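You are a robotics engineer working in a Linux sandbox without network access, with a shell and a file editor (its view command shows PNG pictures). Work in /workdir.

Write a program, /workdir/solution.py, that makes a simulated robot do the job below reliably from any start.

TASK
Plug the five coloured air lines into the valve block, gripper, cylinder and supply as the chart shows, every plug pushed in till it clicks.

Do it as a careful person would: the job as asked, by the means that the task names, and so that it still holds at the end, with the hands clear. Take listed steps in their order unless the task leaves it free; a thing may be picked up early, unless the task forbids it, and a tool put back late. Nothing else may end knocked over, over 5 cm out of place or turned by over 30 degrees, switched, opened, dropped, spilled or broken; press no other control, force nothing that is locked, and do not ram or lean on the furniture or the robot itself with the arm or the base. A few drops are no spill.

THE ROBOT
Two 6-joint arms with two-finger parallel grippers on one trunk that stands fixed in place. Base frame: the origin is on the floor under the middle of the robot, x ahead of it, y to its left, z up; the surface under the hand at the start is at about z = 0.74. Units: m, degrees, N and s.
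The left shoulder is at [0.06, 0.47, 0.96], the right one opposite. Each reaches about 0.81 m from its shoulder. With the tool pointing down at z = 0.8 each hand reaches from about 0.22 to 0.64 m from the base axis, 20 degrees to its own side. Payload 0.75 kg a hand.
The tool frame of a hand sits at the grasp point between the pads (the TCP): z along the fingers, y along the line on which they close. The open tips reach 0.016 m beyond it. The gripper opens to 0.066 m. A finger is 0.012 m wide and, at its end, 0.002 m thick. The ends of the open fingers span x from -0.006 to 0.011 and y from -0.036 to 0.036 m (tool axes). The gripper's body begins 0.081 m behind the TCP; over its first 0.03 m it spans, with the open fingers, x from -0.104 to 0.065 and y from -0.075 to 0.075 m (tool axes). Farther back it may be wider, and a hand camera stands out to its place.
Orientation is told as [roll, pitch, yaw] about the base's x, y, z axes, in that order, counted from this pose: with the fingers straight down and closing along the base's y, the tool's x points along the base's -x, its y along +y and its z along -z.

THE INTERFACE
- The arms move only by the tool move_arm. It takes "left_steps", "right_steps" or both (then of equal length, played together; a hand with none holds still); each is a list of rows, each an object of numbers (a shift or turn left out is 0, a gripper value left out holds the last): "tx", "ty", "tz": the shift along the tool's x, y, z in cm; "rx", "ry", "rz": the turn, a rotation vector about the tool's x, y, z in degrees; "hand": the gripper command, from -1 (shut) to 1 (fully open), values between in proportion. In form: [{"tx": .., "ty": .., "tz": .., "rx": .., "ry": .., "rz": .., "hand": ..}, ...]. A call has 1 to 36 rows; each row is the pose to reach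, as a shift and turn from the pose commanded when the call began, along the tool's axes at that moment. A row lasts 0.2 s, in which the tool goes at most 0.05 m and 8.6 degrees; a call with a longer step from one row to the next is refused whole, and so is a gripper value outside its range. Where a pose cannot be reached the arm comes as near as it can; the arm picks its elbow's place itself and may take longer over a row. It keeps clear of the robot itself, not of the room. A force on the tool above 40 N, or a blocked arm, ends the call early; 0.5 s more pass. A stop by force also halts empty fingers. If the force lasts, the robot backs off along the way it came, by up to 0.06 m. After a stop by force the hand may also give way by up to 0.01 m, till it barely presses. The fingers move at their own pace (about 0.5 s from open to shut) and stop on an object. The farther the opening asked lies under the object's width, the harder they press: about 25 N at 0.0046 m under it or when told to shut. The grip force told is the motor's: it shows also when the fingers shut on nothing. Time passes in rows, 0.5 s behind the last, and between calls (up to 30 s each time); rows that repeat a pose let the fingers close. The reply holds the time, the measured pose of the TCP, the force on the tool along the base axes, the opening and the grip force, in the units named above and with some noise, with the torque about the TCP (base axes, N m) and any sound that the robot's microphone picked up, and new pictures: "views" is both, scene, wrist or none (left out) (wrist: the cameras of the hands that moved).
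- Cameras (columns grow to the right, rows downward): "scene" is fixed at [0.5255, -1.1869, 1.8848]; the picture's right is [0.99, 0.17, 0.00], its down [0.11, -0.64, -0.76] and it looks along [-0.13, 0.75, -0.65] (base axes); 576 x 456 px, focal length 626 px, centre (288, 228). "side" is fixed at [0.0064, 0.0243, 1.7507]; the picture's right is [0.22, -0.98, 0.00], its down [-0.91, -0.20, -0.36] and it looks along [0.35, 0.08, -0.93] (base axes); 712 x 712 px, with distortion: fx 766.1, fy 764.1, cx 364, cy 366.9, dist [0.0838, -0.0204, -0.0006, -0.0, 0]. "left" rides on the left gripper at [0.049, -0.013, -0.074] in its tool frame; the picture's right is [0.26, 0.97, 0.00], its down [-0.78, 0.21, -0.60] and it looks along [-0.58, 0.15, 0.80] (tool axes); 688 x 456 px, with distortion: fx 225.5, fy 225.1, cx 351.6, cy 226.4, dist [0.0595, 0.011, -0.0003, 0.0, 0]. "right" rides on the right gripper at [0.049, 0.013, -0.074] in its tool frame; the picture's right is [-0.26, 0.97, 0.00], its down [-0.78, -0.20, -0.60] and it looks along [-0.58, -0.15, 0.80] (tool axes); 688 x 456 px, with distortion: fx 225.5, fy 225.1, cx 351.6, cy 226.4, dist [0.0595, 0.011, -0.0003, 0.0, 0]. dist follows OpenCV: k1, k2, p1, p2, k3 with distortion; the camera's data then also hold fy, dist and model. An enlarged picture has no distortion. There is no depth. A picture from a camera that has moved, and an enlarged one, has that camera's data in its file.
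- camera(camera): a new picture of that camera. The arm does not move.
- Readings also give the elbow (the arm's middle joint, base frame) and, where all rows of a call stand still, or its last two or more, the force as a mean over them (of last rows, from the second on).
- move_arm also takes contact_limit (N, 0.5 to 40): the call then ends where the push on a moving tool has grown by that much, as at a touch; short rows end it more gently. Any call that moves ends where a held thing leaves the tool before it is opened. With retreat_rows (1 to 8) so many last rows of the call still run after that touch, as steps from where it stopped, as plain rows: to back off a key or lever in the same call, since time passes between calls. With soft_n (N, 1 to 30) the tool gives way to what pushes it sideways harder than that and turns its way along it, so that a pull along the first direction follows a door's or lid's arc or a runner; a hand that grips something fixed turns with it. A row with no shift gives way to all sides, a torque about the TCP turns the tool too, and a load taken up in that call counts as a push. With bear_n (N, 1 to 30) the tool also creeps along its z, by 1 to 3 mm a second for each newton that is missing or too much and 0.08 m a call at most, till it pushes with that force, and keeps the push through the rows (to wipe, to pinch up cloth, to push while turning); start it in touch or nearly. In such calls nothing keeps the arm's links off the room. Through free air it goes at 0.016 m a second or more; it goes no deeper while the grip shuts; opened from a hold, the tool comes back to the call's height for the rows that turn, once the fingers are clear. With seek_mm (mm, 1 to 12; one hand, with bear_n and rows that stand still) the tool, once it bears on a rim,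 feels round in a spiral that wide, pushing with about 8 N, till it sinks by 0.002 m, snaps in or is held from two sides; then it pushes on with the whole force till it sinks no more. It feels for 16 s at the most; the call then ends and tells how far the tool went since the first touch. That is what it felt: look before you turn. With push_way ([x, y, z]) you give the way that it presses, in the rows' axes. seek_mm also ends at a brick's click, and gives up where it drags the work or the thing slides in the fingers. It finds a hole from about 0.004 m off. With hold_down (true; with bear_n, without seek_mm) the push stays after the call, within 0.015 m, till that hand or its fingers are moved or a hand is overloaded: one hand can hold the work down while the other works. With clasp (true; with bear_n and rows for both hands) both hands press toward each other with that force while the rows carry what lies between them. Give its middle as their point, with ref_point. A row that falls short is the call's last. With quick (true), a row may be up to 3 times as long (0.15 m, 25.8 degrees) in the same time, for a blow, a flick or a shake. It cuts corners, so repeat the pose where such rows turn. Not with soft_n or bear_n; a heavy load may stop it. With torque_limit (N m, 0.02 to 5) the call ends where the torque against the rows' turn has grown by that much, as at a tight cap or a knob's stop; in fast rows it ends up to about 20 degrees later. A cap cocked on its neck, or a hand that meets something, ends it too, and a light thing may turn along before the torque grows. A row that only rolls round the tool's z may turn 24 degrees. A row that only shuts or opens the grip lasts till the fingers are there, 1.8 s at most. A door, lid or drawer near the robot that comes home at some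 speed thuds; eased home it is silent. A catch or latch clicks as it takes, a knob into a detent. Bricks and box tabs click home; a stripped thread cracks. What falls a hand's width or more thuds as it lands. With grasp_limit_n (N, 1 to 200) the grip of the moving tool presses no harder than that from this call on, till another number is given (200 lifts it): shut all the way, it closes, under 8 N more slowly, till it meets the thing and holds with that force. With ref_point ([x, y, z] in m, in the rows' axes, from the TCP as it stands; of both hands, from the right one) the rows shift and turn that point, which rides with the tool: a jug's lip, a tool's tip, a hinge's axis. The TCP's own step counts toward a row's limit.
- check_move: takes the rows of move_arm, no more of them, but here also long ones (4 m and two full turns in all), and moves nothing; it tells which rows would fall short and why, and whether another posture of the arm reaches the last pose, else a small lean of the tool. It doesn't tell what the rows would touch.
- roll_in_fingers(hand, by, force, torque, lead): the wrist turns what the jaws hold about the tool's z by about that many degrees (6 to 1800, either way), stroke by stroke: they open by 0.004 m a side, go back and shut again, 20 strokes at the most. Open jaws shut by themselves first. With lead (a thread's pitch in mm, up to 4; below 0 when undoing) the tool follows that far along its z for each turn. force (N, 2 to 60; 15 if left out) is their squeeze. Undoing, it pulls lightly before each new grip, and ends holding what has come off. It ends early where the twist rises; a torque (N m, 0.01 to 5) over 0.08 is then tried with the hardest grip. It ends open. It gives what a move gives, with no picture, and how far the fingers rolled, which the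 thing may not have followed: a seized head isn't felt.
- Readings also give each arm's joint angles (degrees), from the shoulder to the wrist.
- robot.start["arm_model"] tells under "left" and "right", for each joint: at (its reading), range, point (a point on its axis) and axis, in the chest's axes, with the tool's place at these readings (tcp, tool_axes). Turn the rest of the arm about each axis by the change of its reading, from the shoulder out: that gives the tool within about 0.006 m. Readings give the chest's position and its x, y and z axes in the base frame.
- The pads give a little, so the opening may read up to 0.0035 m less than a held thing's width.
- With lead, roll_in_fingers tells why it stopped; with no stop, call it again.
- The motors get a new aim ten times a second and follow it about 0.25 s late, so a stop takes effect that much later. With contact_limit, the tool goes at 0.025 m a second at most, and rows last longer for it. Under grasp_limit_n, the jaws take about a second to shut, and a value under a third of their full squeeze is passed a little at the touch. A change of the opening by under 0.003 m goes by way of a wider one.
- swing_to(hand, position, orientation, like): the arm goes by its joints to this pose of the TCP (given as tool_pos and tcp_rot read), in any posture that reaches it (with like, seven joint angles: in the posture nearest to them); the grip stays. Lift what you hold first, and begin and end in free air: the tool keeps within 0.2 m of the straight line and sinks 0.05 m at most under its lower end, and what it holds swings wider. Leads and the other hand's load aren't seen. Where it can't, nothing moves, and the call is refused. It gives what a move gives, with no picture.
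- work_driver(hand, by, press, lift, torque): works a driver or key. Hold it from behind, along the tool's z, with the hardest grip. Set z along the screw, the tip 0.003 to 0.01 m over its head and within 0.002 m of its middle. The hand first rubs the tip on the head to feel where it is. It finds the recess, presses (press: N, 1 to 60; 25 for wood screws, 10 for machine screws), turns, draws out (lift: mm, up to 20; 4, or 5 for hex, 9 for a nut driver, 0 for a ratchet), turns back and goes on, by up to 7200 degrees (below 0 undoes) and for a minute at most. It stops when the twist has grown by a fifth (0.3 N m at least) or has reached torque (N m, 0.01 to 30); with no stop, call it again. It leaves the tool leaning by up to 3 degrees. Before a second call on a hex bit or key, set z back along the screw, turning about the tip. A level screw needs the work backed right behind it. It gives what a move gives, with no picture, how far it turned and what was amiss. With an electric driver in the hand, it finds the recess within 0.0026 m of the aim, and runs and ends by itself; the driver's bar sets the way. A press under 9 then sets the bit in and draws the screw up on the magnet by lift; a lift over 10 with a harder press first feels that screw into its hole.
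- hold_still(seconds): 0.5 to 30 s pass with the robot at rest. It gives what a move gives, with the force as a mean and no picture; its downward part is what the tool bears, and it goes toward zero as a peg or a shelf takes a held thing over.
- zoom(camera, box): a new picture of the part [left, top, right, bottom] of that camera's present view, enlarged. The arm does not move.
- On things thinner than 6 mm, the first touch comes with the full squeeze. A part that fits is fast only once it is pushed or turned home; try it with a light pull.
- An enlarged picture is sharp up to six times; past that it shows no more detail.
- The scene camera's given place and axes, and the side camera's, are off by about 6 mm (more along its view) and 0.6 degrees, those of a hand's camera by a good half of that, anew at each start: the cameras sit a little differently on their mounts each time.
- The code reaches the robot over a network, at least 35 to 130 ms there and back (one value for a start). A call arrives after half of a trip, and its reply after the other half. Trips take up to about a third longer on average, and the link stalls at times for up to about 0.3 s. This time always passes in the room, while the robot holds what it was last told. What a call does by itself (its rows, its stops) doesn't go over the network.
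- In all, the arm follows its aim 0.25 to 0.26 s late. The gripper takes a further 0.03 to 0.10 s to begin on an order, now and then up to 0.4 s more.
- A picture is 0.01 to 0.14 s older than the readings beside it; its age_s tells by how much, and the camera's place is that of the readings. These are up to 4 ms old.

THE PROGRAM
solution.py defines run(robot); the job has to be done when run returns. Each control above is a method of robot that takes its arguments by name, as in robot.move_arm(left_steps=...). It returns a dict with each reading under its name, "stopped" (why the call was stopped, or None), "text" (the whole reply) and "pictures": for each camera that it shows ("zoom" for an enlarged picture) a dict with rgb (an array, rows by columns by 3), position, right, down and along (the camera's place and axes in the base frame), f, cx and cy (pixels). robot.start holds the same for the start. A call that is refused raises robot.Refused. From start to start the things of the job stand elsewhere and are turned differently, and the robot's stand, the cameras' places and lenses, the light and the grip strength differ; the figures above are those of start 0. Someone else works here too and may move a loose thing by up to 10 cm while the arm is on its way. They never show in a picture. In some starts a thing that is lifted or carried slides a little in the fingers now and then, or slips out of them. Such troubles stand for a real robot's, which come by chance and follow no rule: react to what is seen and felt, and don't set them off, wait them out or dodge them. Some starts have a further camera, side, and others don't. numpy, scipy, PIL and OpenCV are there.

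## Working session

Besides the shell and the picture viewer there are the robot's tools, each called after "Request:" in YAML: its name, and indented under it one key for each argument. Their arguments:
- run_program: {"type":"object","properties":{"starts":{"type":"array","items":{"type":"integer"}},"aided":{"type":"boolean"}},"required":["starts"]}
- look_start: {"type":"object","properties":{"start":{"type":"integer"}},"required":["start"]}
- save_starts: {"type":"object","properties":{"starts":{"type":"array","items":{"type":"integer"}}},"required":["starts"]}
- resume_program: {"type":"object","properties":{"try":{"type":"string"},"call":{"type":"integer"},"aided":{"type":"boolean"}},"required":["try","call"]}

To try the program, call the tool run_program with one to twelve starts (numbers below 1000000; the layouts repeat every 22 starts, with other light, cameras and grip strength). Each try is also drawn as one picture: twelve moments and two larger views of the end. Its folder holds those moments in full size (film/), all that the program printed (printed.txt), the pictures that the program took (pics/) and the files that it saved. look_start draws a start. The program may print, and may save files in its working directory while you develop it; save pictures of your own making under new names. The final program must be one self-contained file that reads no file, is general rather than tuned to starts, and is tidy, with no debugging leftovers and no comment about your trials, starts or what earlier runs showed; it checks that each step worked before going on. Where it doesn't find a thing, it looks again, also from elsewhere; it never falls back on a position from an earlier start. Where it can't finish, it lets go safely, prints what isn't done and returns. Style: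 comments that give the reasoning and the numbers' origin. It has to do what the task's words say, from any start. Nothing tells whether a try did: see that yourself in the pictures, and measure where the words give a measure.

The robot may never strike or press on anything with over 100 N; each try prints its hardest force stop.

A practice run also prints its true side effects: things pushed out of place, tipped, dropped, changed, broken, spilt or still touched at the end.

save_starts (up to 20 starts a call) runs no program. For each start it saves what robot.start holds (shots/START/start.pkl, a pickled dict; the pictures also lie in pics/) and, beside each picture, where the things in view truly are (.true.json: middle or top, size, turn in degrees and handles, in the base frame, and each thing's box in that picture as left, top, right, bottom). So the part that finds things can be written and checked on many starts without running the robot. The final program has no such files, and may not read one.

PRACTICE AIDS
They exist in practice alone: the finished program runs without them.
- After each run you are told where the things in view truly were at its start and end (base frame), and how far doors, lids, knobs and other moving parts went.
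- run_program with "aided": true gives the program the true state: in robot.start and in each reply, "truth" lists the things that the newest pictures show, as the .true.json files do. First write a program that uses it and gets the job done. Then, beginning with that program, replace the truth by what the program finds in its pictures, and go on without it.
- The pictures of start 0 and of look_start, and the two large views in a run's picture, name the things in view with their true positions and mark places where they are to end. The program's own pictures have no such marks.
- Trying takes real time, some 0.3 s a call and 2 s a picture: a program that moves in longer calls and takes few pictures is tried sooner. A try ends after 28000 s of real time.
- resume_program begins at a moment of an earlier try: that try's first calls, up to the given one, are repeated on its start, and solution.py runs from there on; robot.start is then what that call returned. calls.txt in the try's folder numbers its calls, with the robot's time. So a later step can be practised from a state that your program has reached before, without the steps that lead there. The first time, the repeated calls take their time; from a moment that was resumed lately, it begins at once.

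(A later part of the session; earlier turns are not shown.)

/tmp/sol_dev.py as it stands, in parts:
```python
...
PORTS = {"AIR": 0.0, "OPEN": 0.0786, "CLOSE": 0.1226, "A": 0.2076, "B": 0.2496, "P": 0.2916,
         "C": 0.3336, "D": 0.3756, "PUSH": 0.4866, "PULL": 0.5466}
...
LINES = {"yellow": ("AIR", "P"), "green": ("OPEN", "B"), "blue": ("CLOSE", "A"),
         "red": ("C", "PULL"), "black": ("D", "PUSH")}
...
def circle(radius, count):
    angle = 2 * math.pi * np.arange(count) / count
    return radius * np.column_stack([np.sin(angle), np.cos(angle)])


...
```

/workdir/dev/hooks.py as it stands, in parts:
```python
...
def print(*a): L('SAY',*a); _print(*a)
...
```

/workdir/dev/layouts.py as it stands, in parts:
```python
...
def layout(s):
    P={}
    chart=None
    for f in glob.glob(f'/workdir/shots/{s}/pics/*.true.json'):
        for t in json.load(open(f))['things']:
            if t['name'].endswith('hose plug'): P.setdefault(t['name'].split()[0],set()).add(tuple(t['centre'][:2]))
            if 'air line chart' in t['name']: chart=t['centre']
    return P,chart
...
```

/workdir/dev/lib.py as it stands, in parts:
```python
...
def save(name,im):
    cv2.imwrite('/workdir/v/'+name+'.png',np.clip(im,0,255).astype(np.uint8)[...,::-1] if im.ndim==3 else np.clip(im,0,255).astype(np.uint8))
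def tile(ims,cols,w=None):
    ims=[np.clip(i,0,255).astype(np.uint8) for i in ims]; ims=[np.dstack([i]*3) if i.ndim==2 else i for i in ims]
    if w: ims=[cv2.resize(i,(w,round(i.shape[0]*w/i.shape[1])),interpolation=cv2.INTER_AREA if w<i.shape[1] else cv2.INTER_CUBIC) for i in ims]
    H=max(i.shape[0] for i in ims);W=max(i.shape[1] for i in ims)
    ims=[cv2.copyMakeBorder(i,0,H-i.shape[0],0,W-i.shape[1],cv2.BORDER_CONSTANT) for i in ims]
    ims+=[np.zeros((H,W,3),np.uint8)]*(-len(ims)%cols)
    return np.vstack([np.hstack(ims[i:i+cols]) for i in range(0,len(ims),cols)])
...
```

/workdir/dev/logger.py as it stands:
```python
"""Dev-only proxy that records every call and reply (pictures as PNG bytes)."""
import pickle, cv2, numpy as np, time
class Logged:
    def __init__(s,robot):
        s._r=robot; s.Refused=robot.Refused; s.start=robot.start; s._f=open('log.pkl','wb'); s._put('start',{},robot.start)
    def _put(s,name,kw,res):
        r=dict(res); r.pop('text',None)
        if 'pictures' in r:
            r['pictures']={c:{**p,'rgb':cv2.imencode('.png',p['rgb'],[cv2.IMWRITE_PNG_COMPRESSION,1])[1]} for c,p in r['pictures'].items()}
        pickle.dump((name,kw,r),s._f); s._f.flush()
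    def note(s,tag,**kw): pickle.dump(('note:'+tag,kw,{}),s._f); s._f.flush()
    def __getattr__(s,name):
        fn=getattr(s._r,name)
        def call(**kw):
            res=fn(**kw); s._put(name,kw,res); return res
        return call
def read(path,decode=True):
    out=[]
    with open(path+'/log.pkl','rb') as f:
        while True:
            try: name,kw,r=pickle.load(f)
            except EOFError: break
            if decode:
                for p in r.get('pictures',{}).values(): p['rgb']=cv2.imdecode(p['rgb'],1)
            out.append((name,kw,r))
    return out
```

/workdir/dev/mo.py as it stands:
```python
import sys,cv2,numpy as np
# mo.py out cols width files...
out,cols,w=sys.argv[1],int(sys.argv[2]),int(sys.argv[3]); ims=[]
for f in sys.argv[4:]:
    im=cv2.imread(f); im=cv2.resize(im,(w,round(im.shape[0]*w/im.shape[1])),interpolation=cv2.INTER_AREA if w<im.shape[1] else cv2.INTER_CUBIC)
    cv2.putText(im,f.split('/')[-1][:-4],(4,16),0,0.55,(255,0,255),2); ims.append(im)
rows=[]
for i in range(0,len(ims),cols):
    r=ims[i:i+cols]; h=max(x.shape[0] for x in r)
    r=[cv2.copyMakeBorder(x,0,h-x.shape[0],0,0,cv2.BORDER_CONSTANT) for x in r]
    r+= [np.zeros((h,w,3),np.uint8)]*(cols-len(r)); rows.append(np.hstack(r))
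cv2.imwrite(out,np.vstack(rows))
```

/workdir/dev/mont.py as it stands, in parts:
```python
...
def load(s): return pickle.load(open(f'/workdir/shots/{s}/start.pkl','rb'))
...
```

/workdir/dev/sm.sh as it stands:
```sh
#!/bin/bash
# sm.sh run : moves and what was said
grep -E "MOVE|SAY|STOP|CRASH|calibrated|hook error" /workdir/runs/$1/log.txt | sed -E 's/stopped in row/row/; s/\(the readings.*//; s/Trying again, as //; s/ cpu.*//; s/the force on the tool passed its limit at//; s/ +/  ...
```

View /workdir/runs/028_start53/film.png

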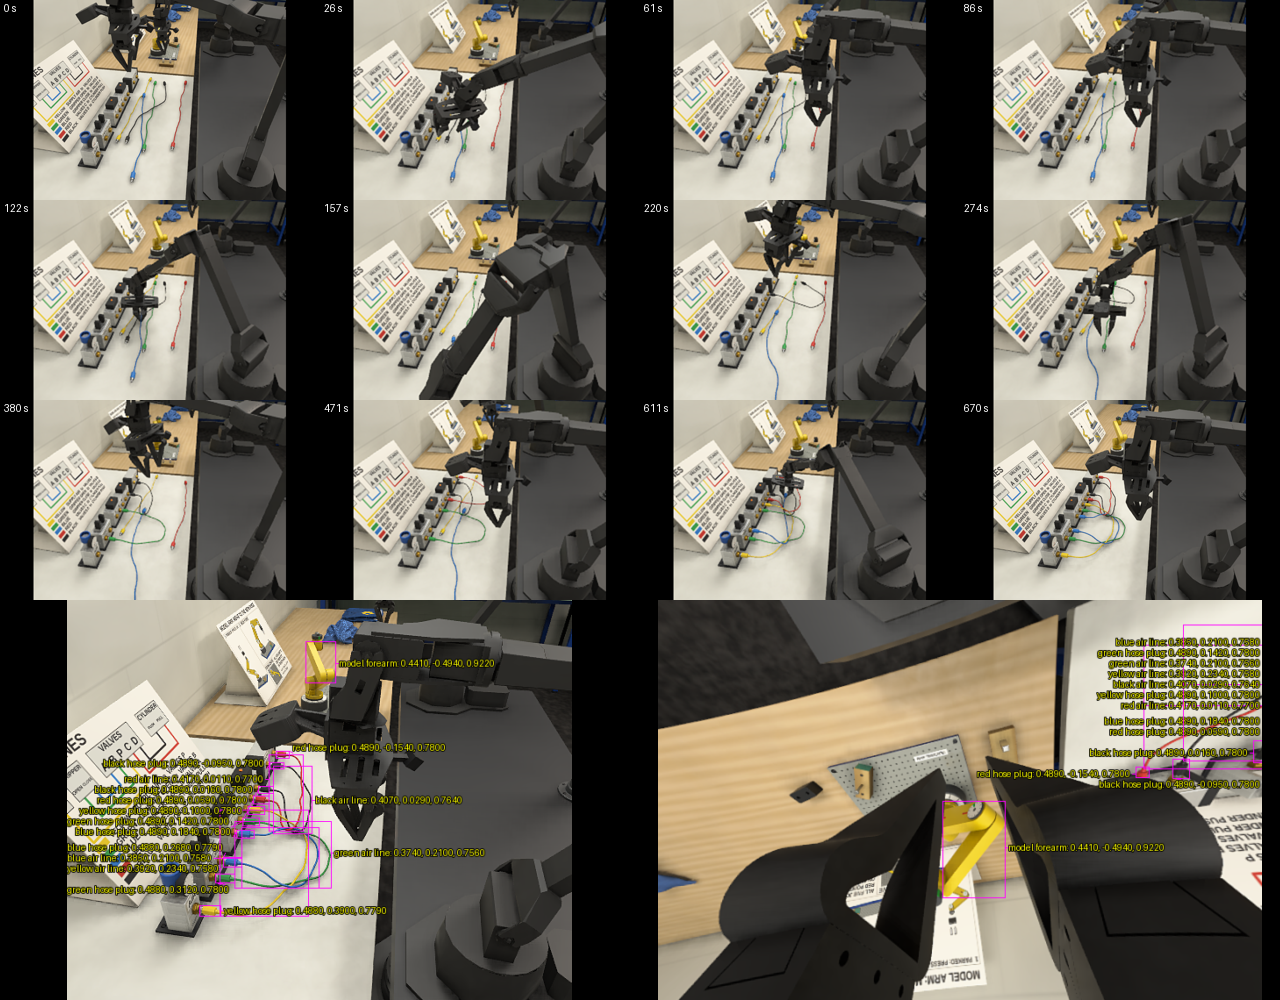

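```bash
cd /workdir; for s in 37 39 40 41 34 35; do echo "== $s"; dev/sm.sh 027_start$s 40 | cut -c1-110; done
```

```text
== 37
[ 35 64] calibrated [555.9 392.8 1.5] rms 0.25 [8, 8]
[ 44 78] MOVE yellow hose left [ -52.6 -288.5] -77 t/l [ 5. 12.] w/a [14. 0.] -> [-135. 85.]
[ 69 113] MOVE yellow hose left [-171.2 251.7] 105 t/l [5. 0.] w/a [14. 0.] -> [-90. 25.]
[ 94 151] MOVE green plug right [ -35. -484.2] -89 t/l [12. 20.] w/a [22. -3.] -> [-150. -500.]
[117 186] MOVE green hose left [ -17.4 -124. ] 80 t/l [ 20. -22.] w/a [14. 0.] -> [-180. -305.]
[142 223] MOVE blue plug left [-236.3 -6.1] 88 t/l [20. 0.] w/a [22. -3.] -> CLOSE
[172 264] MOVE blue plug left [-275.5 -477.7] -108 t/l [20. 0.] w/a [22. -3.] -> A
[201 305] MOVE red plug left [-266.6 -167.1] 75 t/l [20. 0.] w/a [22. -3.] -> C
[235 351] MOVE red plug right [-218.9 -660.6] -75 t/l [20. 0.] w/a [22. -3.] -> PULL
[265 389] MOVE yellow plug left [-137.1 115.7] 97 t/l [20. 0.] w/a [22. -3.] -> AIR
[292 426] MOVE yellow hose left [-122.2 -190.6] -116 t/l [5. 0.] w/a [14. 0.] -> [-210. 40.]
[317 464] MOVE blue plug left [-143.8 155. ] 56 t/l [20. 0.] w/a [22. -3.] -> CLOSE
[346 503] MOVE yellow plug left [ -96.2 -169.3] 15 t/l [20. 0.] w/a [22. 1.] -> P
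[379 545] MOVE green hose left [-107.9 -306.6] -48 t/l [ 5. 12.] w/a [14. 0.] -> [-270. -395.]
[404 584] MOVE green hose right [-174.9 -652.6] -123 t/l [5. 0.] w/a [14. 0.] -> [-210. -500.]
[428 618] MOVE green plug left [-187.6 -282.3] -38 t/l [20. 0.] w/a [22. -3.] -> OPEN
[458 653] MOVE green plug left [-203.1 -461.8] -100 t/l [20. 20.] w/a [22. -3.] -> B
[490 696] MOVE black hose right [-115.3 -492.3] -76 t/l [5. 0.] w/a [14. 0.] -> [-165. -395.]
[514 728] MOVE black plug right [-130.6 -461.8] -59 t/l [20. 0.] w/a [22. -3.] -> PUSH
[544 767] MOVE black hose right [-128. -386.8] 98 t/l [ 5. -12.] w/a [14. 0.] -> [ -75. -500.]
[571 805] MOVE black hose left [-122.2 -315.8] 96 t/l [5. 0.] w/a [14. 0.] -> [-210. -395.]
[595 839] MOVE black plug right [-143.5 -307.9] 47 t/l [28. 0.] w/a [22. -3.] -> D
[650 908] SAY All ten plugs have clicked in and are seen to be home.
== 39
[ 35 65] calibrated [550.4 294.8 1.9] rms 0.25 [7, 8]
[ 44 78] MOVE green hose left [-14.1 -41.7] 90 t/l [ 5. -22.] w/a [14. 0.] -> [-105. -65.]
[ 55 95] SAY the fingers did not close on the green hose alone.
[ 67 111] MOVE green hose left [ -14.8 -103.1] 76 t/l [ 20. -22.] w/a [14. 0.] -> [-180. -110.]
[ 79 130] STOP row 3 (left hand): the held thing left the tool; the commanded pose is now the measured one
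[ 79 130] SAY the plug slipped out.
[ 91 146] MOVE green hose left [-14.4 -26.4] 78 t/l [ 20. -22.] w/a [14. 0.] -> [-120. -65.]
[102 163] SAY the fingers did not close on the green hose alone.
[114 180] MOVE green hose left [-14.1 -56.9] -90 t/l [ 5. 22.] w/a [14. 0.] -> [-180. -65.]
[141 221] MOVE blue plug right [ -68.8 -363.3] -61 t/l [20. 10.] w/a [22. -3.] -> [-120. -455.]
[164 257] MOVE blue plug left [-149.6 12.4] 100 t/l [20. 0.] w/a [22. -3.] -> CLOSE
[195 298] MOVE blue plug right [-122.8 -467.9] -97 t/l [28. 0.] w/a [22. -3.] -> A
[208 319] SAY the blue plug sits in the fingers so that it can't reach A.
[218 334] MOVE blue plug right [-102.1 -501.5] -90 t/l [28. 0.] w/a [22. -3.] -> A
[232 356] SAY the blue plug sits in the fingers so that it can't reach A.
[242 371] MOVE blue plug right [-134.5 -498.2] -90 t/l [28. 0.] w/a [22. -3.] -> A
[257 394] SAY the blue plug sits in the fingers so that it can't reach A.
[267 409] MOVE yellow plug right [-180.7 -508.4] -95 t/l [20. 0.] w/a [22. -3.] -> P
[297 450] MOVE green plug right [ -68.9 -460.1] -88 t/l [20. 0.] w/a [22. -3.] -> [-150. -410.]
[318 483] MOVE yellow plug left [-130.8 27.8] 105 t/l [20. 0.] w/a [22. -3.] -> AIR
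[349 524] MOVE blue plug right [-102.6 -499.5] -85 t/l [28. 0.] w/a [22. -3.] -> A
[363 545] SAY the blue plug sits in the fingers so that it can't reach A.
[373 560] MOVE black plug right [ -27.2 -596.2] -85 t/l [20. 20.] w/a [22. -3.] -> PUSH
[404 601] MOVE black plug left [-169.7 -129.1] 112 t/l [28. 0.] w/a [22. -3.] -> D
[438 646] MOVE red plug right [-198.7 -593.8] -85 t/l [20. 0.] w/a [22. -3.] -> PULL
[470 687] MOVE red plug right [-233.1 -178.9] 100 t/l [28. 0.] w/a [22. -3.] -> C
[505 733] MOVE blue hose right [ -99. -430.7] -78 t/l [ 5. -12.] w/a [14. 0.] -> [-240. -320.]
[517 753] STOP row 8 (right hand): the arm was blocked; the commanded pose is now the measured one
[530 770] MOVE blue plug right [-144.9 -400.1] -45 t/l [28. 20.] w/a [22. -3.] -> A
[567 818] MOVE black plug right [ -11.9 -439.1] -51 t/l [20. 20.] w/a [22. -3.] -> PUSH
[600 860] MOVE green plug left [-84.2 26.1] 45 t/l [20. 0.] w/a [22. -3.] -> OPEN
[632 898] MOVE green plug left [-215.2 -420.1] -115 t/l [28. 10.] w/a [22. -3.] -> B
[699 985] SAY All ten plugs have clicked in and are seen to be home.
== 40
[ 35 65] calibrated [546. 301.6 18.7] rms 0.29 [8, 8]
[ 44 79] MOVE red plug right [-194.4 -576.4] -80 t/l [20. 0.] w/a [22. -3.] -> PULL
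[ 76 120] MOVE green hose left [ -20.4 -229.6] 85 t/l [ 5. -22.] w/a [14. 0.] -> [-240. -335.]
[ 84 132] SAY the fingers did not close on the green hose alone.
[ 96 148] MOVE green hose left [ -21.6 -246.4] 75 t/l [ 5. -22.] w/a [14. 0.] -> [-255. -335.]
[123 186] MOVE red plug right [-254.2 -193.5] 100 t/l [20. 0.] w/a [22. -3.] -> C
[156 227] MOVE black plug right [ -92.2 -458.5] -20 t/l [20. 0.] w/a [22. -3.] -> PUSH
[186 263] MOVE black plug left [-150.5 -99. ] 80 t/l [20. 0.] w/a [22. -3.] -> [-165. -170.]
[208 295] MOVE black plug right [-165.9 -165. ] 55 t/l [36. 0.] w/a [22. -3.] -> D
[238 331] MOVE yellow plug left [-35. -38.3] 55 t/l [28. 0.] w/a [22. -3.] -> AIR
[268 368] MOVE yellow hose left [-150.3 -280.4] -97 t/l [5. 0.] w/a [14. 0.] -> [-135. -110.]
[296 406] MOVE yellow plug left [-119.5 -227.4] -40 t/l [20. 0.] w/a [22. -3.] -> P
[330 447] MOVE green plug left [ -47.4 -157.5] 65 t/l [ 20. -10.] w/a [22. -3.] -> [ -90. -155.]
[351 480] MOVE blue plug left [-152.2 -67.9] 45 t/l [ 28. -20.] w/a [22. -3.] -> CLOSE
[384 521] MOVE blue hose left [-188.2 -303.4] -104 t/l [5. 0.] w/a [14. 0.] -> [-210. -95.]
[412 560] MOVE blue plug left [-193.8 -286.7] -45 t/l [20. 0.] w/a [22. -3.] -> A
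[444 598] MOVE green plug left [ -84.6 -145.7] 73 t/l [20. 0.] w/a [22. -3.] -> OPEN
[480 642] MOVE green plug right [-105.7 -462.7] -85 t/l [28. 0.] w/a [22. -7.] -> B
[493 661] SAY the green plug sits in the fingers so that it can't reach B.
[503 674] MOVE green plug left [-116.8 -418. ] -75 t/l [36. 10.] w/a [22. -3.] -> B
[558 741] SAY All ten plugs have clicked in and are seen to be home.
== 41
[ 35 64] calibrated [558.6 339.9 -7.5] rms 0.22 [7, 8]
[ 44 78] MOVE yellow plug left [-49.9 -93.9] 92 t/l [ 20. -20.] w/a [22. 1.] -> [-120. -95.]
[ 64 110] MOVE blue plug left [ -23.8 -345.3] -54 t/l [28. 10.] w/a [22. -3.] -> A
[ 94 150] MOVE blue plug left [-123.9 139.8] 105 t/l [20. 0.] w/a [22. -3.] -> CLOSE
[124 191] MOVE black plug left [-154.8 -165.1] 113 t/l [20. 0.] w/a [22. -3.] -> D
[158 238] MOVE black plug right [ -8. -637.4] -77 t/l [12. 10.] w/a [22. 1.] -> PUSH
[186 275] MOVE green hose left [ -75.6 -313.6] -95 t/l [ 5. 12.] w/a [14. 0.] -> [-135. -260.]
[212 310] MOVE green plug left [-123.5 -325.2] -90 t/l [20. 0.] w/a [22. -3.] -> B
[242 349] MOVE green plug left [ 16.7 113.7] 75 t/l [ 12. -10.] w/a [22. -3.] -> OPEN
[272 388] MOVE yellow hose left [ -37.5 -329.9] -89 t/l [20. 12.] w/a [14. 0.] -> [-165. -155.]
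[284 406] SAY the fingers did not close on the yellow hose alone.
[296 420] MOVE yellow hose left [ -34. -345.1] -84 t/l [20. 12.] w/a [14. 0.] -> [-165. -170.]
[309 440] SAY the fingers did not close on the yellow hose alone.
[321 455] MOVE yellow hose left [ -33.3 -314.4] -79 t/l [20. 22.] w/a [14. 0.] -> [-180. -155.]
[335 475] STOP row 3 (left hand): the held thing left the tool; the commanded pose is now the measured one
[335 475] SAY the plug slipped out.
[347 490] MOVE yellow plug right [ -59. -541.] -105 t/l [20. 10.] w/a [22. -3.] -> [ -90. -545.]
[367 521] MOVE red plug right [-226.9 -612.6] -95 t/l [20. 0.] w/a [22. -3.] -> PULL
[397 560] MOVE red plug left [-194.9 -162.6] 90 t/l [20. 0.] w/a [22. -3.] -> C
[428 599] MOVE yellow hose left [ -57.3 -283.7] -82 t/l [ 5. 12.] w/a [14. 0.] -> [-240. -410.]
[452 634] MOVE yellow plug left [-110. -242.4] 43 t/l [20. 0.] w/a [22. -3.] -> AIR
[482 671] MOVE yellow hose left [ -56. -311.5] -69 t/l [20. 12.] w/a [14. 0.] -> [-150. -230.]
[506 705] MOVE yellow plug left [ -89.7 -318.7] -69 t/l [20. 0.] w/a [22. -3.] -> P
[570 785] SAY All ten plugs have clicked in and are seen to be home.
== 34
[ 35 66] calibrated [550.2 341.2 4.6] rms 0.36 [7, 8]
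[ 44 79] MOVE green hose left [ -22.8 -173.2] -90 t/l [ 5. 12.] w/a [14. 0.] -> [-225. -305.]
[ 69 114] MOVE yellow plug left [-54.1 76.1] 83 t/l [ 20. -10.] w/a [22. -3.] -> AIR
[ 99 154] MOVE yellow plug left [-120.1 -405.3] -95 t/l [28. 10.] w/a [22. -3.] -> P
[132 196] MOVE green plug right [ -9.8 -571.3] -35 t/l [20. 28.] w/a [22. -3.] -> [-135. -440.]
[152 228] MOVE black plug right [ -53.7 -603.2] -79 t/l [20. 10.] w/a [22. -3.] -> PUSH
[184 268] MOVE black plug left [-183.7 -159.2] 116 t/l [20. 28.] w/a [22. -3.] -> D
[201 294] SAY the black plug sits in the fingers so that it can't reach D.
[211 307] MOVE black plug left [-116. -108.1] 70 t/l [20. 0.] w/a [22. -3.] -> D
[255 360] MOVE red plug right [-247.6 -573.5] -80 t/l [20. 0.] w/a [22. -3.] -> PULL
[287 399] MOVE red plug left [-260.2 -187.1] 105 t/l [28. 0.] w/a [22. -3.] -> C
[320 442] MOVE blue plug left [-179.8 26.5] 85 t/l [20. 0.] w/a [22. -3.] -> CLOSE
[358 486] MOVE blue plug left [-262.6 -475.8] -104 t/l [20. 10.] w/a [22. -3.] -> A
[390 528] MOVE green hose left [-139.2 -294.8] 32 t/l [5. 0.] w/a [14. 0.] -> [-225. -350.]
[399 542] SAY the fingers did not close on the green hose alone.
[411 556] MOVE green hose left [-163.2 -307.2] 28 t/l [5. 0.] w/a [14. 0.] -> [-255. -350.]
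[435 588] MOVE green plug left [-145.4 -296.3] 23 t/l [20. 0.] w/a [22. -3.] -> OPEN
[468 628] MOVE green hose left [-157.1 -325.4] -25 t/l [5. 0.] w/a [14. 0.] -> [-210. -230.]
[495 664] MOVE green plug left [-176.5 -295.2] -95 t/l [20. 0.] w/a [22. -3.] -> B
[559 744] SAY All ten plugs have clicked in and are seen to be home.
== 35
[ 35 62] calibrated [558.7 291.7 -2.5] rms 0.32 [8, 8]
[ 44 75] MOVE black hose right [ -18.8 -492. ] -75 t/l [ 5. 22.] w/a [14. 0.] -> [-165. -350.]
[ 69 111] MOVE yellow hose left [ -12.1 -154.7] 84 t/l [ 5. -22.] w/a [14. 0.] -> [-180. -185.]
[ 93 146] MOVE green plug left [-58.1 7.5] 85 t/l [ 20. -10.] w/a [22. -3.] -> OPEN
[121 185] MOVE green plug right [-113.5 -481.6] -76 t/l [20. 0.] w/a [22. -3.] -> B
[151 225] MOVE yellow plug right [ -64.8 -570.5] -85 t/l [20. 0.] w/a [22. -3.] -> P
[185 268] MOVE yellow plug left [-162.2 -43.5] 58 t/l [20. 28.] w/a [22. -3.] -> AIR
[221 310] MOVE blue plug left [-139.1 62. ] 74 t/l [20. 0.] w/a [22. -3.] -> CLOSE
[250 348] MOVE blue plug left [-270.8 -444.9] -115 t/l [28. 10.] w/a [22. -3.] -> A
[282 391] MOVE red plug right [-259. -594.4] -95 t/l [20. 0.] w/a [22. -3.] -> PULL
[311 428] MOVE red plug right [-249.5 -180.3] 105 t/l [28. 0.] w/a [22. -3.] -> C
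[343 471] MOVE black plug right [-111.4 -432.2] -45 t/l [20. 0.] w/a [22. -3.] -> PUSH
[373 508] MOVE black hose right [-136.4 -289.1] 98 t/l [ 5. -12.] w/a [14. 0.] -> [-165. -515.]
[399 544] MOVE black plug right [-186.5 -302.2] 55 t/l [20. 0.] w/a [22. -3.] -> D
[447 602] STOP row 1 (left hand): 40 N 
[510 669] SAY All ten plugs have clicked in and are seen to be home.
```

```bash
cd /workdir; cat dev/lib.py; ls runs | awk -F_ '{print $1}' | uniq -c | tail -16 | tr '\n' ' '; python3 - <<'E'
import json,glob
for s in (15,9,0,3):
    out={}
    for f in glob.glob(f'/workdir/shots/{s}/pics/*.true.json')+glob.glob(f'/workdir/shots/{s}/*.true.json'):
        d=json.load(open(f)); d=d if isinstance(d,list) else d.get('things',d)
        for t in d:
            if 'plug' not in t['name'] and 'line' not in t['name']: out[t['name']]=(t.get('centre') or t.get('top'),t.get('size'))
    print(s,out)
E
```

```text
"""exec all src parts into this namespace"""
import glob,sys
sys.path.insert(0,'/workdir/dev')
for _f in sorted(glob.glob('/workdir/src/*.py')): exec(compile(open(_f).read(),_f,'exec'))
from logger import read
def save(name,im):
    cv2.imwrite('/workdir/v/'+name+'.png',np.clip(im,0,255).astype(np.uint8)[...,::-1] if im.ndim==3 else np.clip(im,0,255).astype(np.uint8))
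def tile(ims,cols,w=None):
    ims=[np.clip(i,0,255).astype(np.uint8) for i in ims]; ims=[np.dstack([i]*3) if i.ndim==2 else i for i in ims]
    if w: ims=[cv2.resize(i,(w,round(i.shape[0]*w/i.shape[1])),interpolation=cv2.INTER_AREA if w<i.shape[1] else cv2.INTER_CUBIC) for i in ims]
    H=max(i.shape[0] for i in ims);W=max(i.shape[1] for i in ims)
    ims=[cv2.copyMakeBorder(i,0,H-i.shape[0],0,W-i.shape[1],cv2.BORDER_CONSTANT) for i in ims]
    ims+=[np.zeros((H,W,3),np.uint8)]*(-len(ims)%cols)
    return np.vstack([np.hstack(ims[i:i+cols]) for i in range(0,len(ims),cols)])
np.set_printoptions(precision=2,suppress=True,linewidth=170)
class Fake:
    def __init__(s,start): s.start=start; s.pic=None
    def zoom(s,**kw): return {'pictures':{'zoom':s.pic}}
def replay(run):
    """arms and the list of (arm, view, note) of a logged run"""
    L=read('/workdir/runs/'+run); fk=Fake(L[0][2]); A={h:Arm(fk,h) for h in('left','right')}; out=[]
    for n,kw,r in L:
        if n=='zoom': fk.pic=r['pictures']['zoom']; tr=r.get('truth')
        if n=='note:look':
            a=A[kw['h']]; a.width=kw['width']; v=a.look([0,0,1,1]); v.what=kw['what']; v.arm=a; v.truth=tr; v.width=kw['width']; out.append(v)
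    return A,out,L
def repose(v):
    a=v.arm; v.place,v.axes=a.camera(v.joints); v.tool=p,R=a.pose(v.joints); v.seen=uncovered(v,[finger(v.width,s)@R.T+p for s in(1,-1)])
exec(open('/workdir/dev/viz.py').read())
import pickle,os,json
def looks(run):
    """Views of a hooked run, by my call number"""
    d='/workdir/runs/'+run; out={}; files=sorted(glob.glob(d+'/pics/*_zoom.png'),key=lambda f:int(os.path.basename(f).split('_')[0]))
    with open(d+'/looks.pkl','rb') as f:
        for png in files:
            try: l=pickle.load(f)
            except EOFError: break
            l['png']=png; out[l['n']]=l
    return out
def view_of(l):
    v=View(dict(rgb=cv2.imread(l['png'])[...,::-1],f=l['f'],cx=l['centre'][0],cy=l['centre'][1]),l['place'],l['axes'])
    v.joints,v.tool,v.n,v.truth=l['joints'],l['tool'],l['n'],l['truth']; p,R=v.tool
    v.seen=uncovered(v,[finger(l['width'],s)@R.T+p for s in(1,-1)]); return v
def state_of(run,n):
    """arms, room and survey views at the scene made at call n"""
    d='/workdir/runs/'+run; S=pickle.load(open(f'{d}/dbg/{n:03d}_state.pkl','rb'))
    fk=Fake(pickle.load(open('/workdir/shots/0/start.pkl','rb'))); arms=[]
    for dd in S['arms']:
        a=Arm(fk,dd['side']); a.__dict__.update(dd); arms.append(a)
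    room=Room(); room.row=Row(*S['row']); room.seated=S['seated']
    line=[l for l in open(d+'/log.txt') if ' scene ' in l and int(l[1:].split()[0])==n][0]
    LK=looks(run); ns=eval(line[line.index('scene [')+6:line.index(']',line.index('scene ['))+1])
    return arms,room,[view_of(LK[k]) for k in ns]
      4 013       8 014       1 015       1 016       1 017       1 018       1 019       1 020       1 021       8 022       8 023       4 024       1 025       1 026       6 027       1 028 15 {'model finger': ([0.405, -0.4, 0.769], [0.012, 0.012, 0.038])}
9 {}
0 {}
3 {'model forearm': ([0.491, -0.694, 0.922], None)}
```

```bash
cd /workdir/dev; ls ../runs | grep -E "02[2-7]" | tr '\n' ' '; python3 mo.py ../v/a.png 2 900 ../runs/027_start37/dbg/044_scene.jpg ../runs/027_start37/dbg/069_scene.jpg ../runs/027_start39/dbg/044_scene.jpg ../runs/027_start40/dbg/044_scene.jpg ../runs/027_start41/dbg/044_scene.jpg ../runs/027_start34/dbg/044_scene.jpg
```

```text
022_start22 022_start23 022_start27 022_start31 022_start32 022_start36 022_start38 022_start43 023_start34 023_start35 023_start37 023_start39 023_start40 023_start41 023_start42 023_start60 024_start22 024_start34 024_start35 024_start37 025_start34 026_start34 027_start34 027_start35 027_start37 027_start39 027_start40 027_start41 
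```

View /workdir/v/a.png

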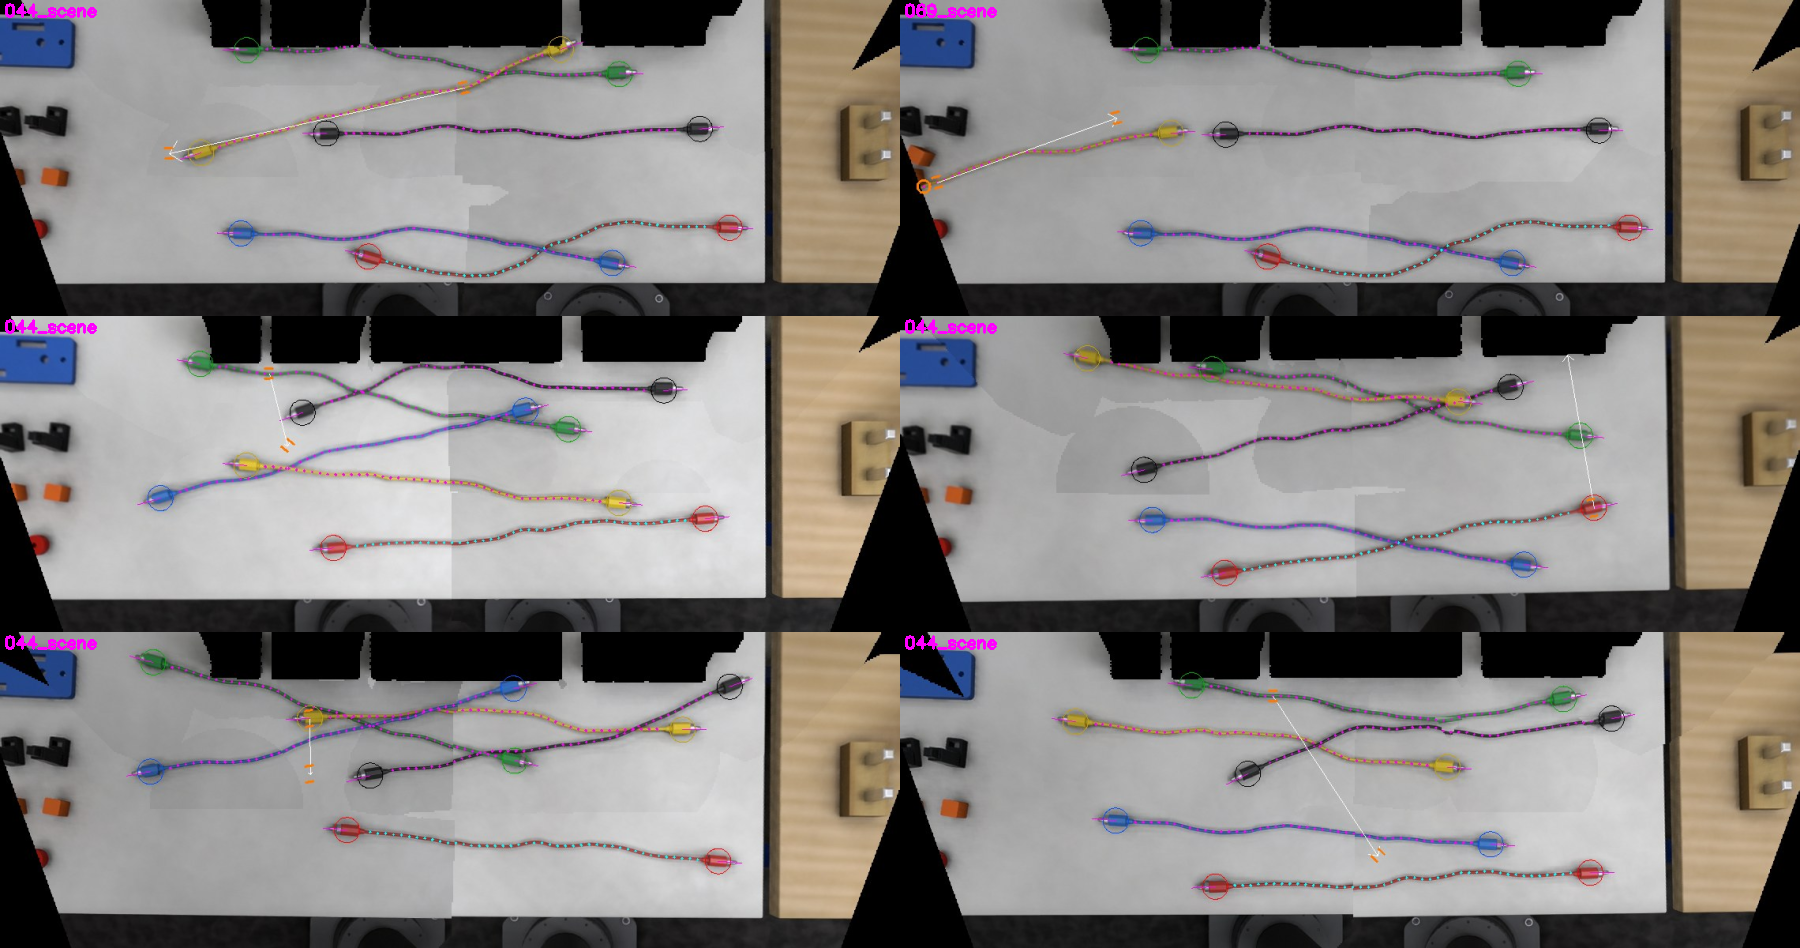

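```bash
cd /workdir/dev; F=""; for r in 027_start34 027_start35 027_start37 027_start39 027_start40 027_start41 022_start22 022_start23 022_start27 022_start31 022_start32 022_start36; do F="$F $(ls ../runs/$r/dbg/*_scene.jpg | tail -1)"; done; python3 mo.py ../v/a.png 3 620 $F; python3 mo.py ../v/b.png 3 620 ../runs/027_start40/dbg/{076,123,156,186,208,238,268,296,330,351,384,412,444,480,503}_scene.jpg
```

```text
(no output)
```

View /workdir/v/a.png

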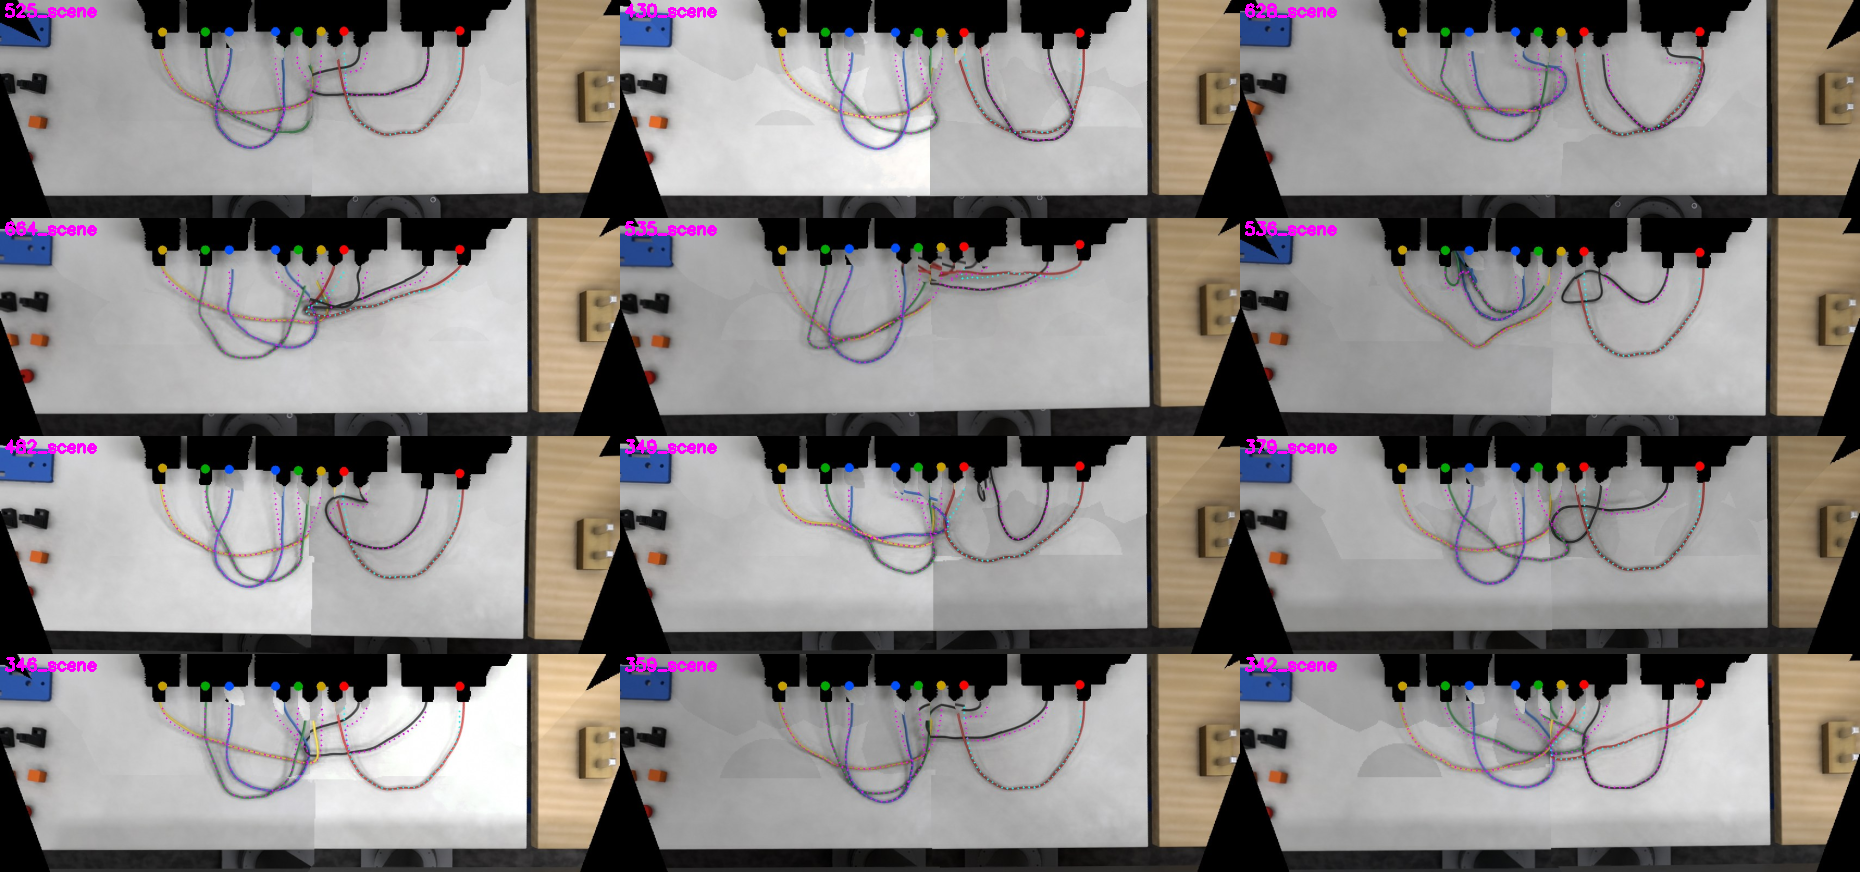

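View /workdir/v/b.png

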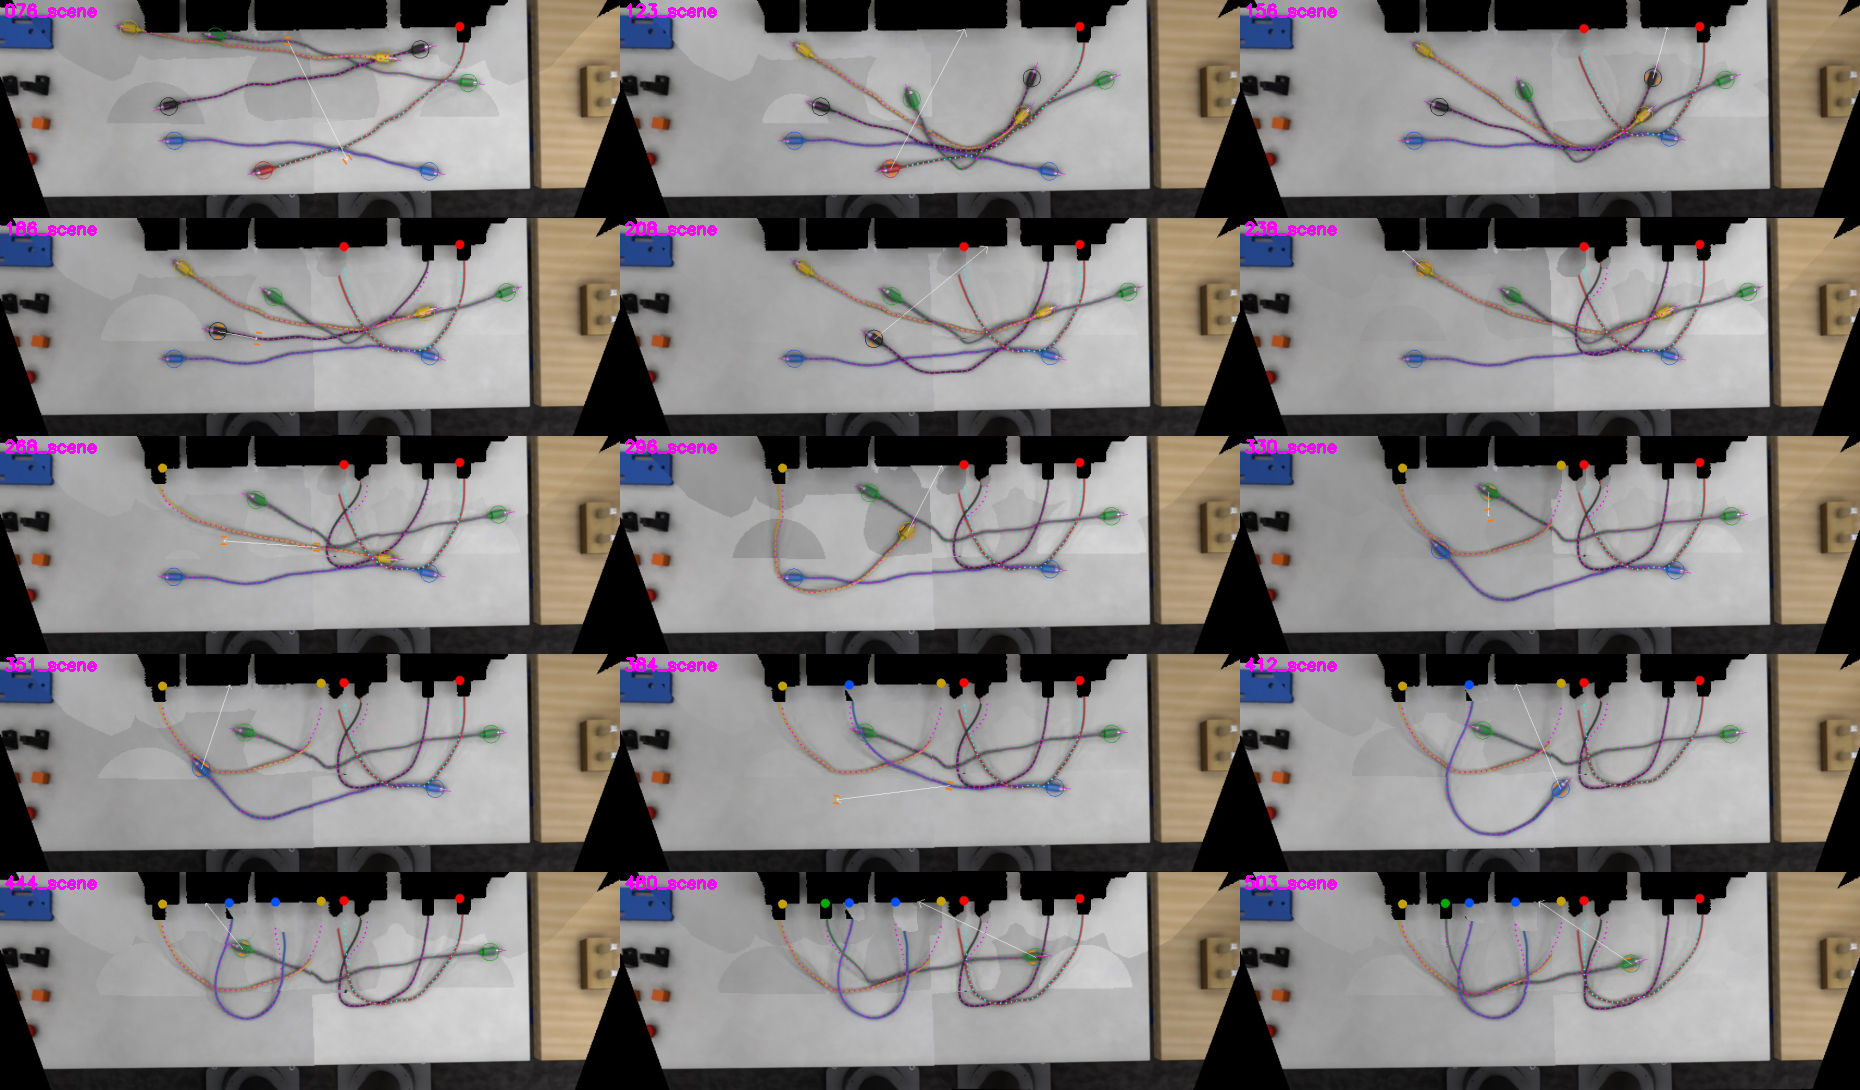

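```bash
cd /workdir/dev; cat layouts.py | head -30; ls ../v | head -50 | tr '\n' ' '; ls ../shots/0 ../shots/0/pics
```

```text
from lib import *
def layout(s):
    P={}
    chart=None
    for f in glob.glob(f'/workdir/shots/{s}/pics/*.true.json'):
        for t in json.load(open(f))['things']:
            if t['name'].endswith('hose plug'): P.setdefault(t['name'].split()[0],set()).add(tuple(t['centre'][:2]))
            if 'air line chart' in t['name']: chart=t['centre']
    return P,chart
if __name__=='__main__':
    COL=dict(red=(220,30,30),green=(20,150,40),blue=(30,80,220),yellow=(220,180,0),black=(0,0,0))
    ims=[]
    for s in range(22):
        P,ch=layout(s)
        st=pickle.load(open(f'/workdir/shots/{s}/start.pkl','rb'))
        v=View(st['pictures']['side']) if 'side' in st['pictures'] else None
        print(s,ch,{c[:3]:[(round(x*1e3),round(y*1e3)) for x,y in sorted(p,key=lambda q:-q[1])] for c,p in P.items()})
a.png b.png k141.png ports.pkl range.npy s104.png s110.png s141.png s157.png s158.png s205.png s280.png s304.png s380.png s44.png s576.png side0.png side12.png side18.png side6.png sstart11_52.png sstart22_44.png sstart23_133.png sstart23_44.png sstart27_197.png sstart27_44.png sstart2_44.png sstart31_163.png sstart31_224.png sstart31_44.png sstart32_149.png sstart32_44.png sstart34_44.png sstart35_110.png sstart35_141.png sstart35_211.png sstart35_341.png sstart35_44.png sstart36_310.png sstart36_44.png sstart37_280.png sstart37_373.png sstart37_44.png sstart39_374.png sstart39_44.png sstart3_44.png sstart40_160.png sstart40_44.png sstart41_158.png sstart41_275.png ../shots/0:
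pics
start.pkl

../shots/0/pics:
000_left.json
000_left.png
000_left.true.json
000_right.json
000_right.png
000_right.true.json
000_scene.json
000_scene.png
000_scene.true.json
000_side.json
000_side.png
000_side.true.json
```

```bash
cd /workdir/dev; cat > lay2.py <<'E'
from lib import *
from layouts import layout
COL=dict(red=(220,30,30),green=(20,150,40),blue=(30,80,220),yellow=(220,180,0),black=(0,0,0))
ims=[]
for s in range(22):
    P,ch=layout(s); ch=np.array(ch)
    if s==9: ref=np.array([0.502,0.390])-ch[:2]
    ims.append((s,P,ch))
out=[]
for s,P,ch in ims:
    o=ch[:2]+ref; im=np.full((170,460,3),235,np.uint8)
    px=lambda b,y:(int((0.2-y)*500),int(15+b*500))
    for k,a in PORTS.items(): cv2.circle(im,px(0,-a),3,COL[[c for c in LINES if k in LINES[c]][0]],-1)
    cv2.line(im,px(0.3,0.2),px(0.3,-0.7),(90,90,90)); cv2.line(im,px(0,-0.7),px(0.3,-0.7),(90,90,90))
    for c,(a,b),d in zip(LINES,LINES.values(),(135,195,225,175,215)):
        cv2.ellipse(im,px(0.03,-(PORTS[a]+PORTS[b])/2),(int((PORTS[b]-PORTS[a])*250)+3,int(d/2-15)),0,0,180,(190,190,190),1)
    for c,p in P.items():
        q=[px(o[0]-x,y-o[1]) for x,y in p]
        for a in q: cv2.circle(im,a,5,COL[c],-1)
        if len(q)>=2: cv2.line(im,q[0],q[1],COL[c],2)
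    cv2.putText(im,str(s),(3,14),0,0.5,(200,0,200),2); out.append(im)
save('a',tile(out,4))
E
python3 lay2.py
```

```text
Traceback (most recent call last):
  File "/workdir/dev/lay2.py", line 11, in <module>
    o=ch[:2]+ref; im=np.full((170,460,3),235,np.uint8)
      ~~^^^^
IndexError: too many indices for array: array is 0-dimensional, but 1 were indexed
```

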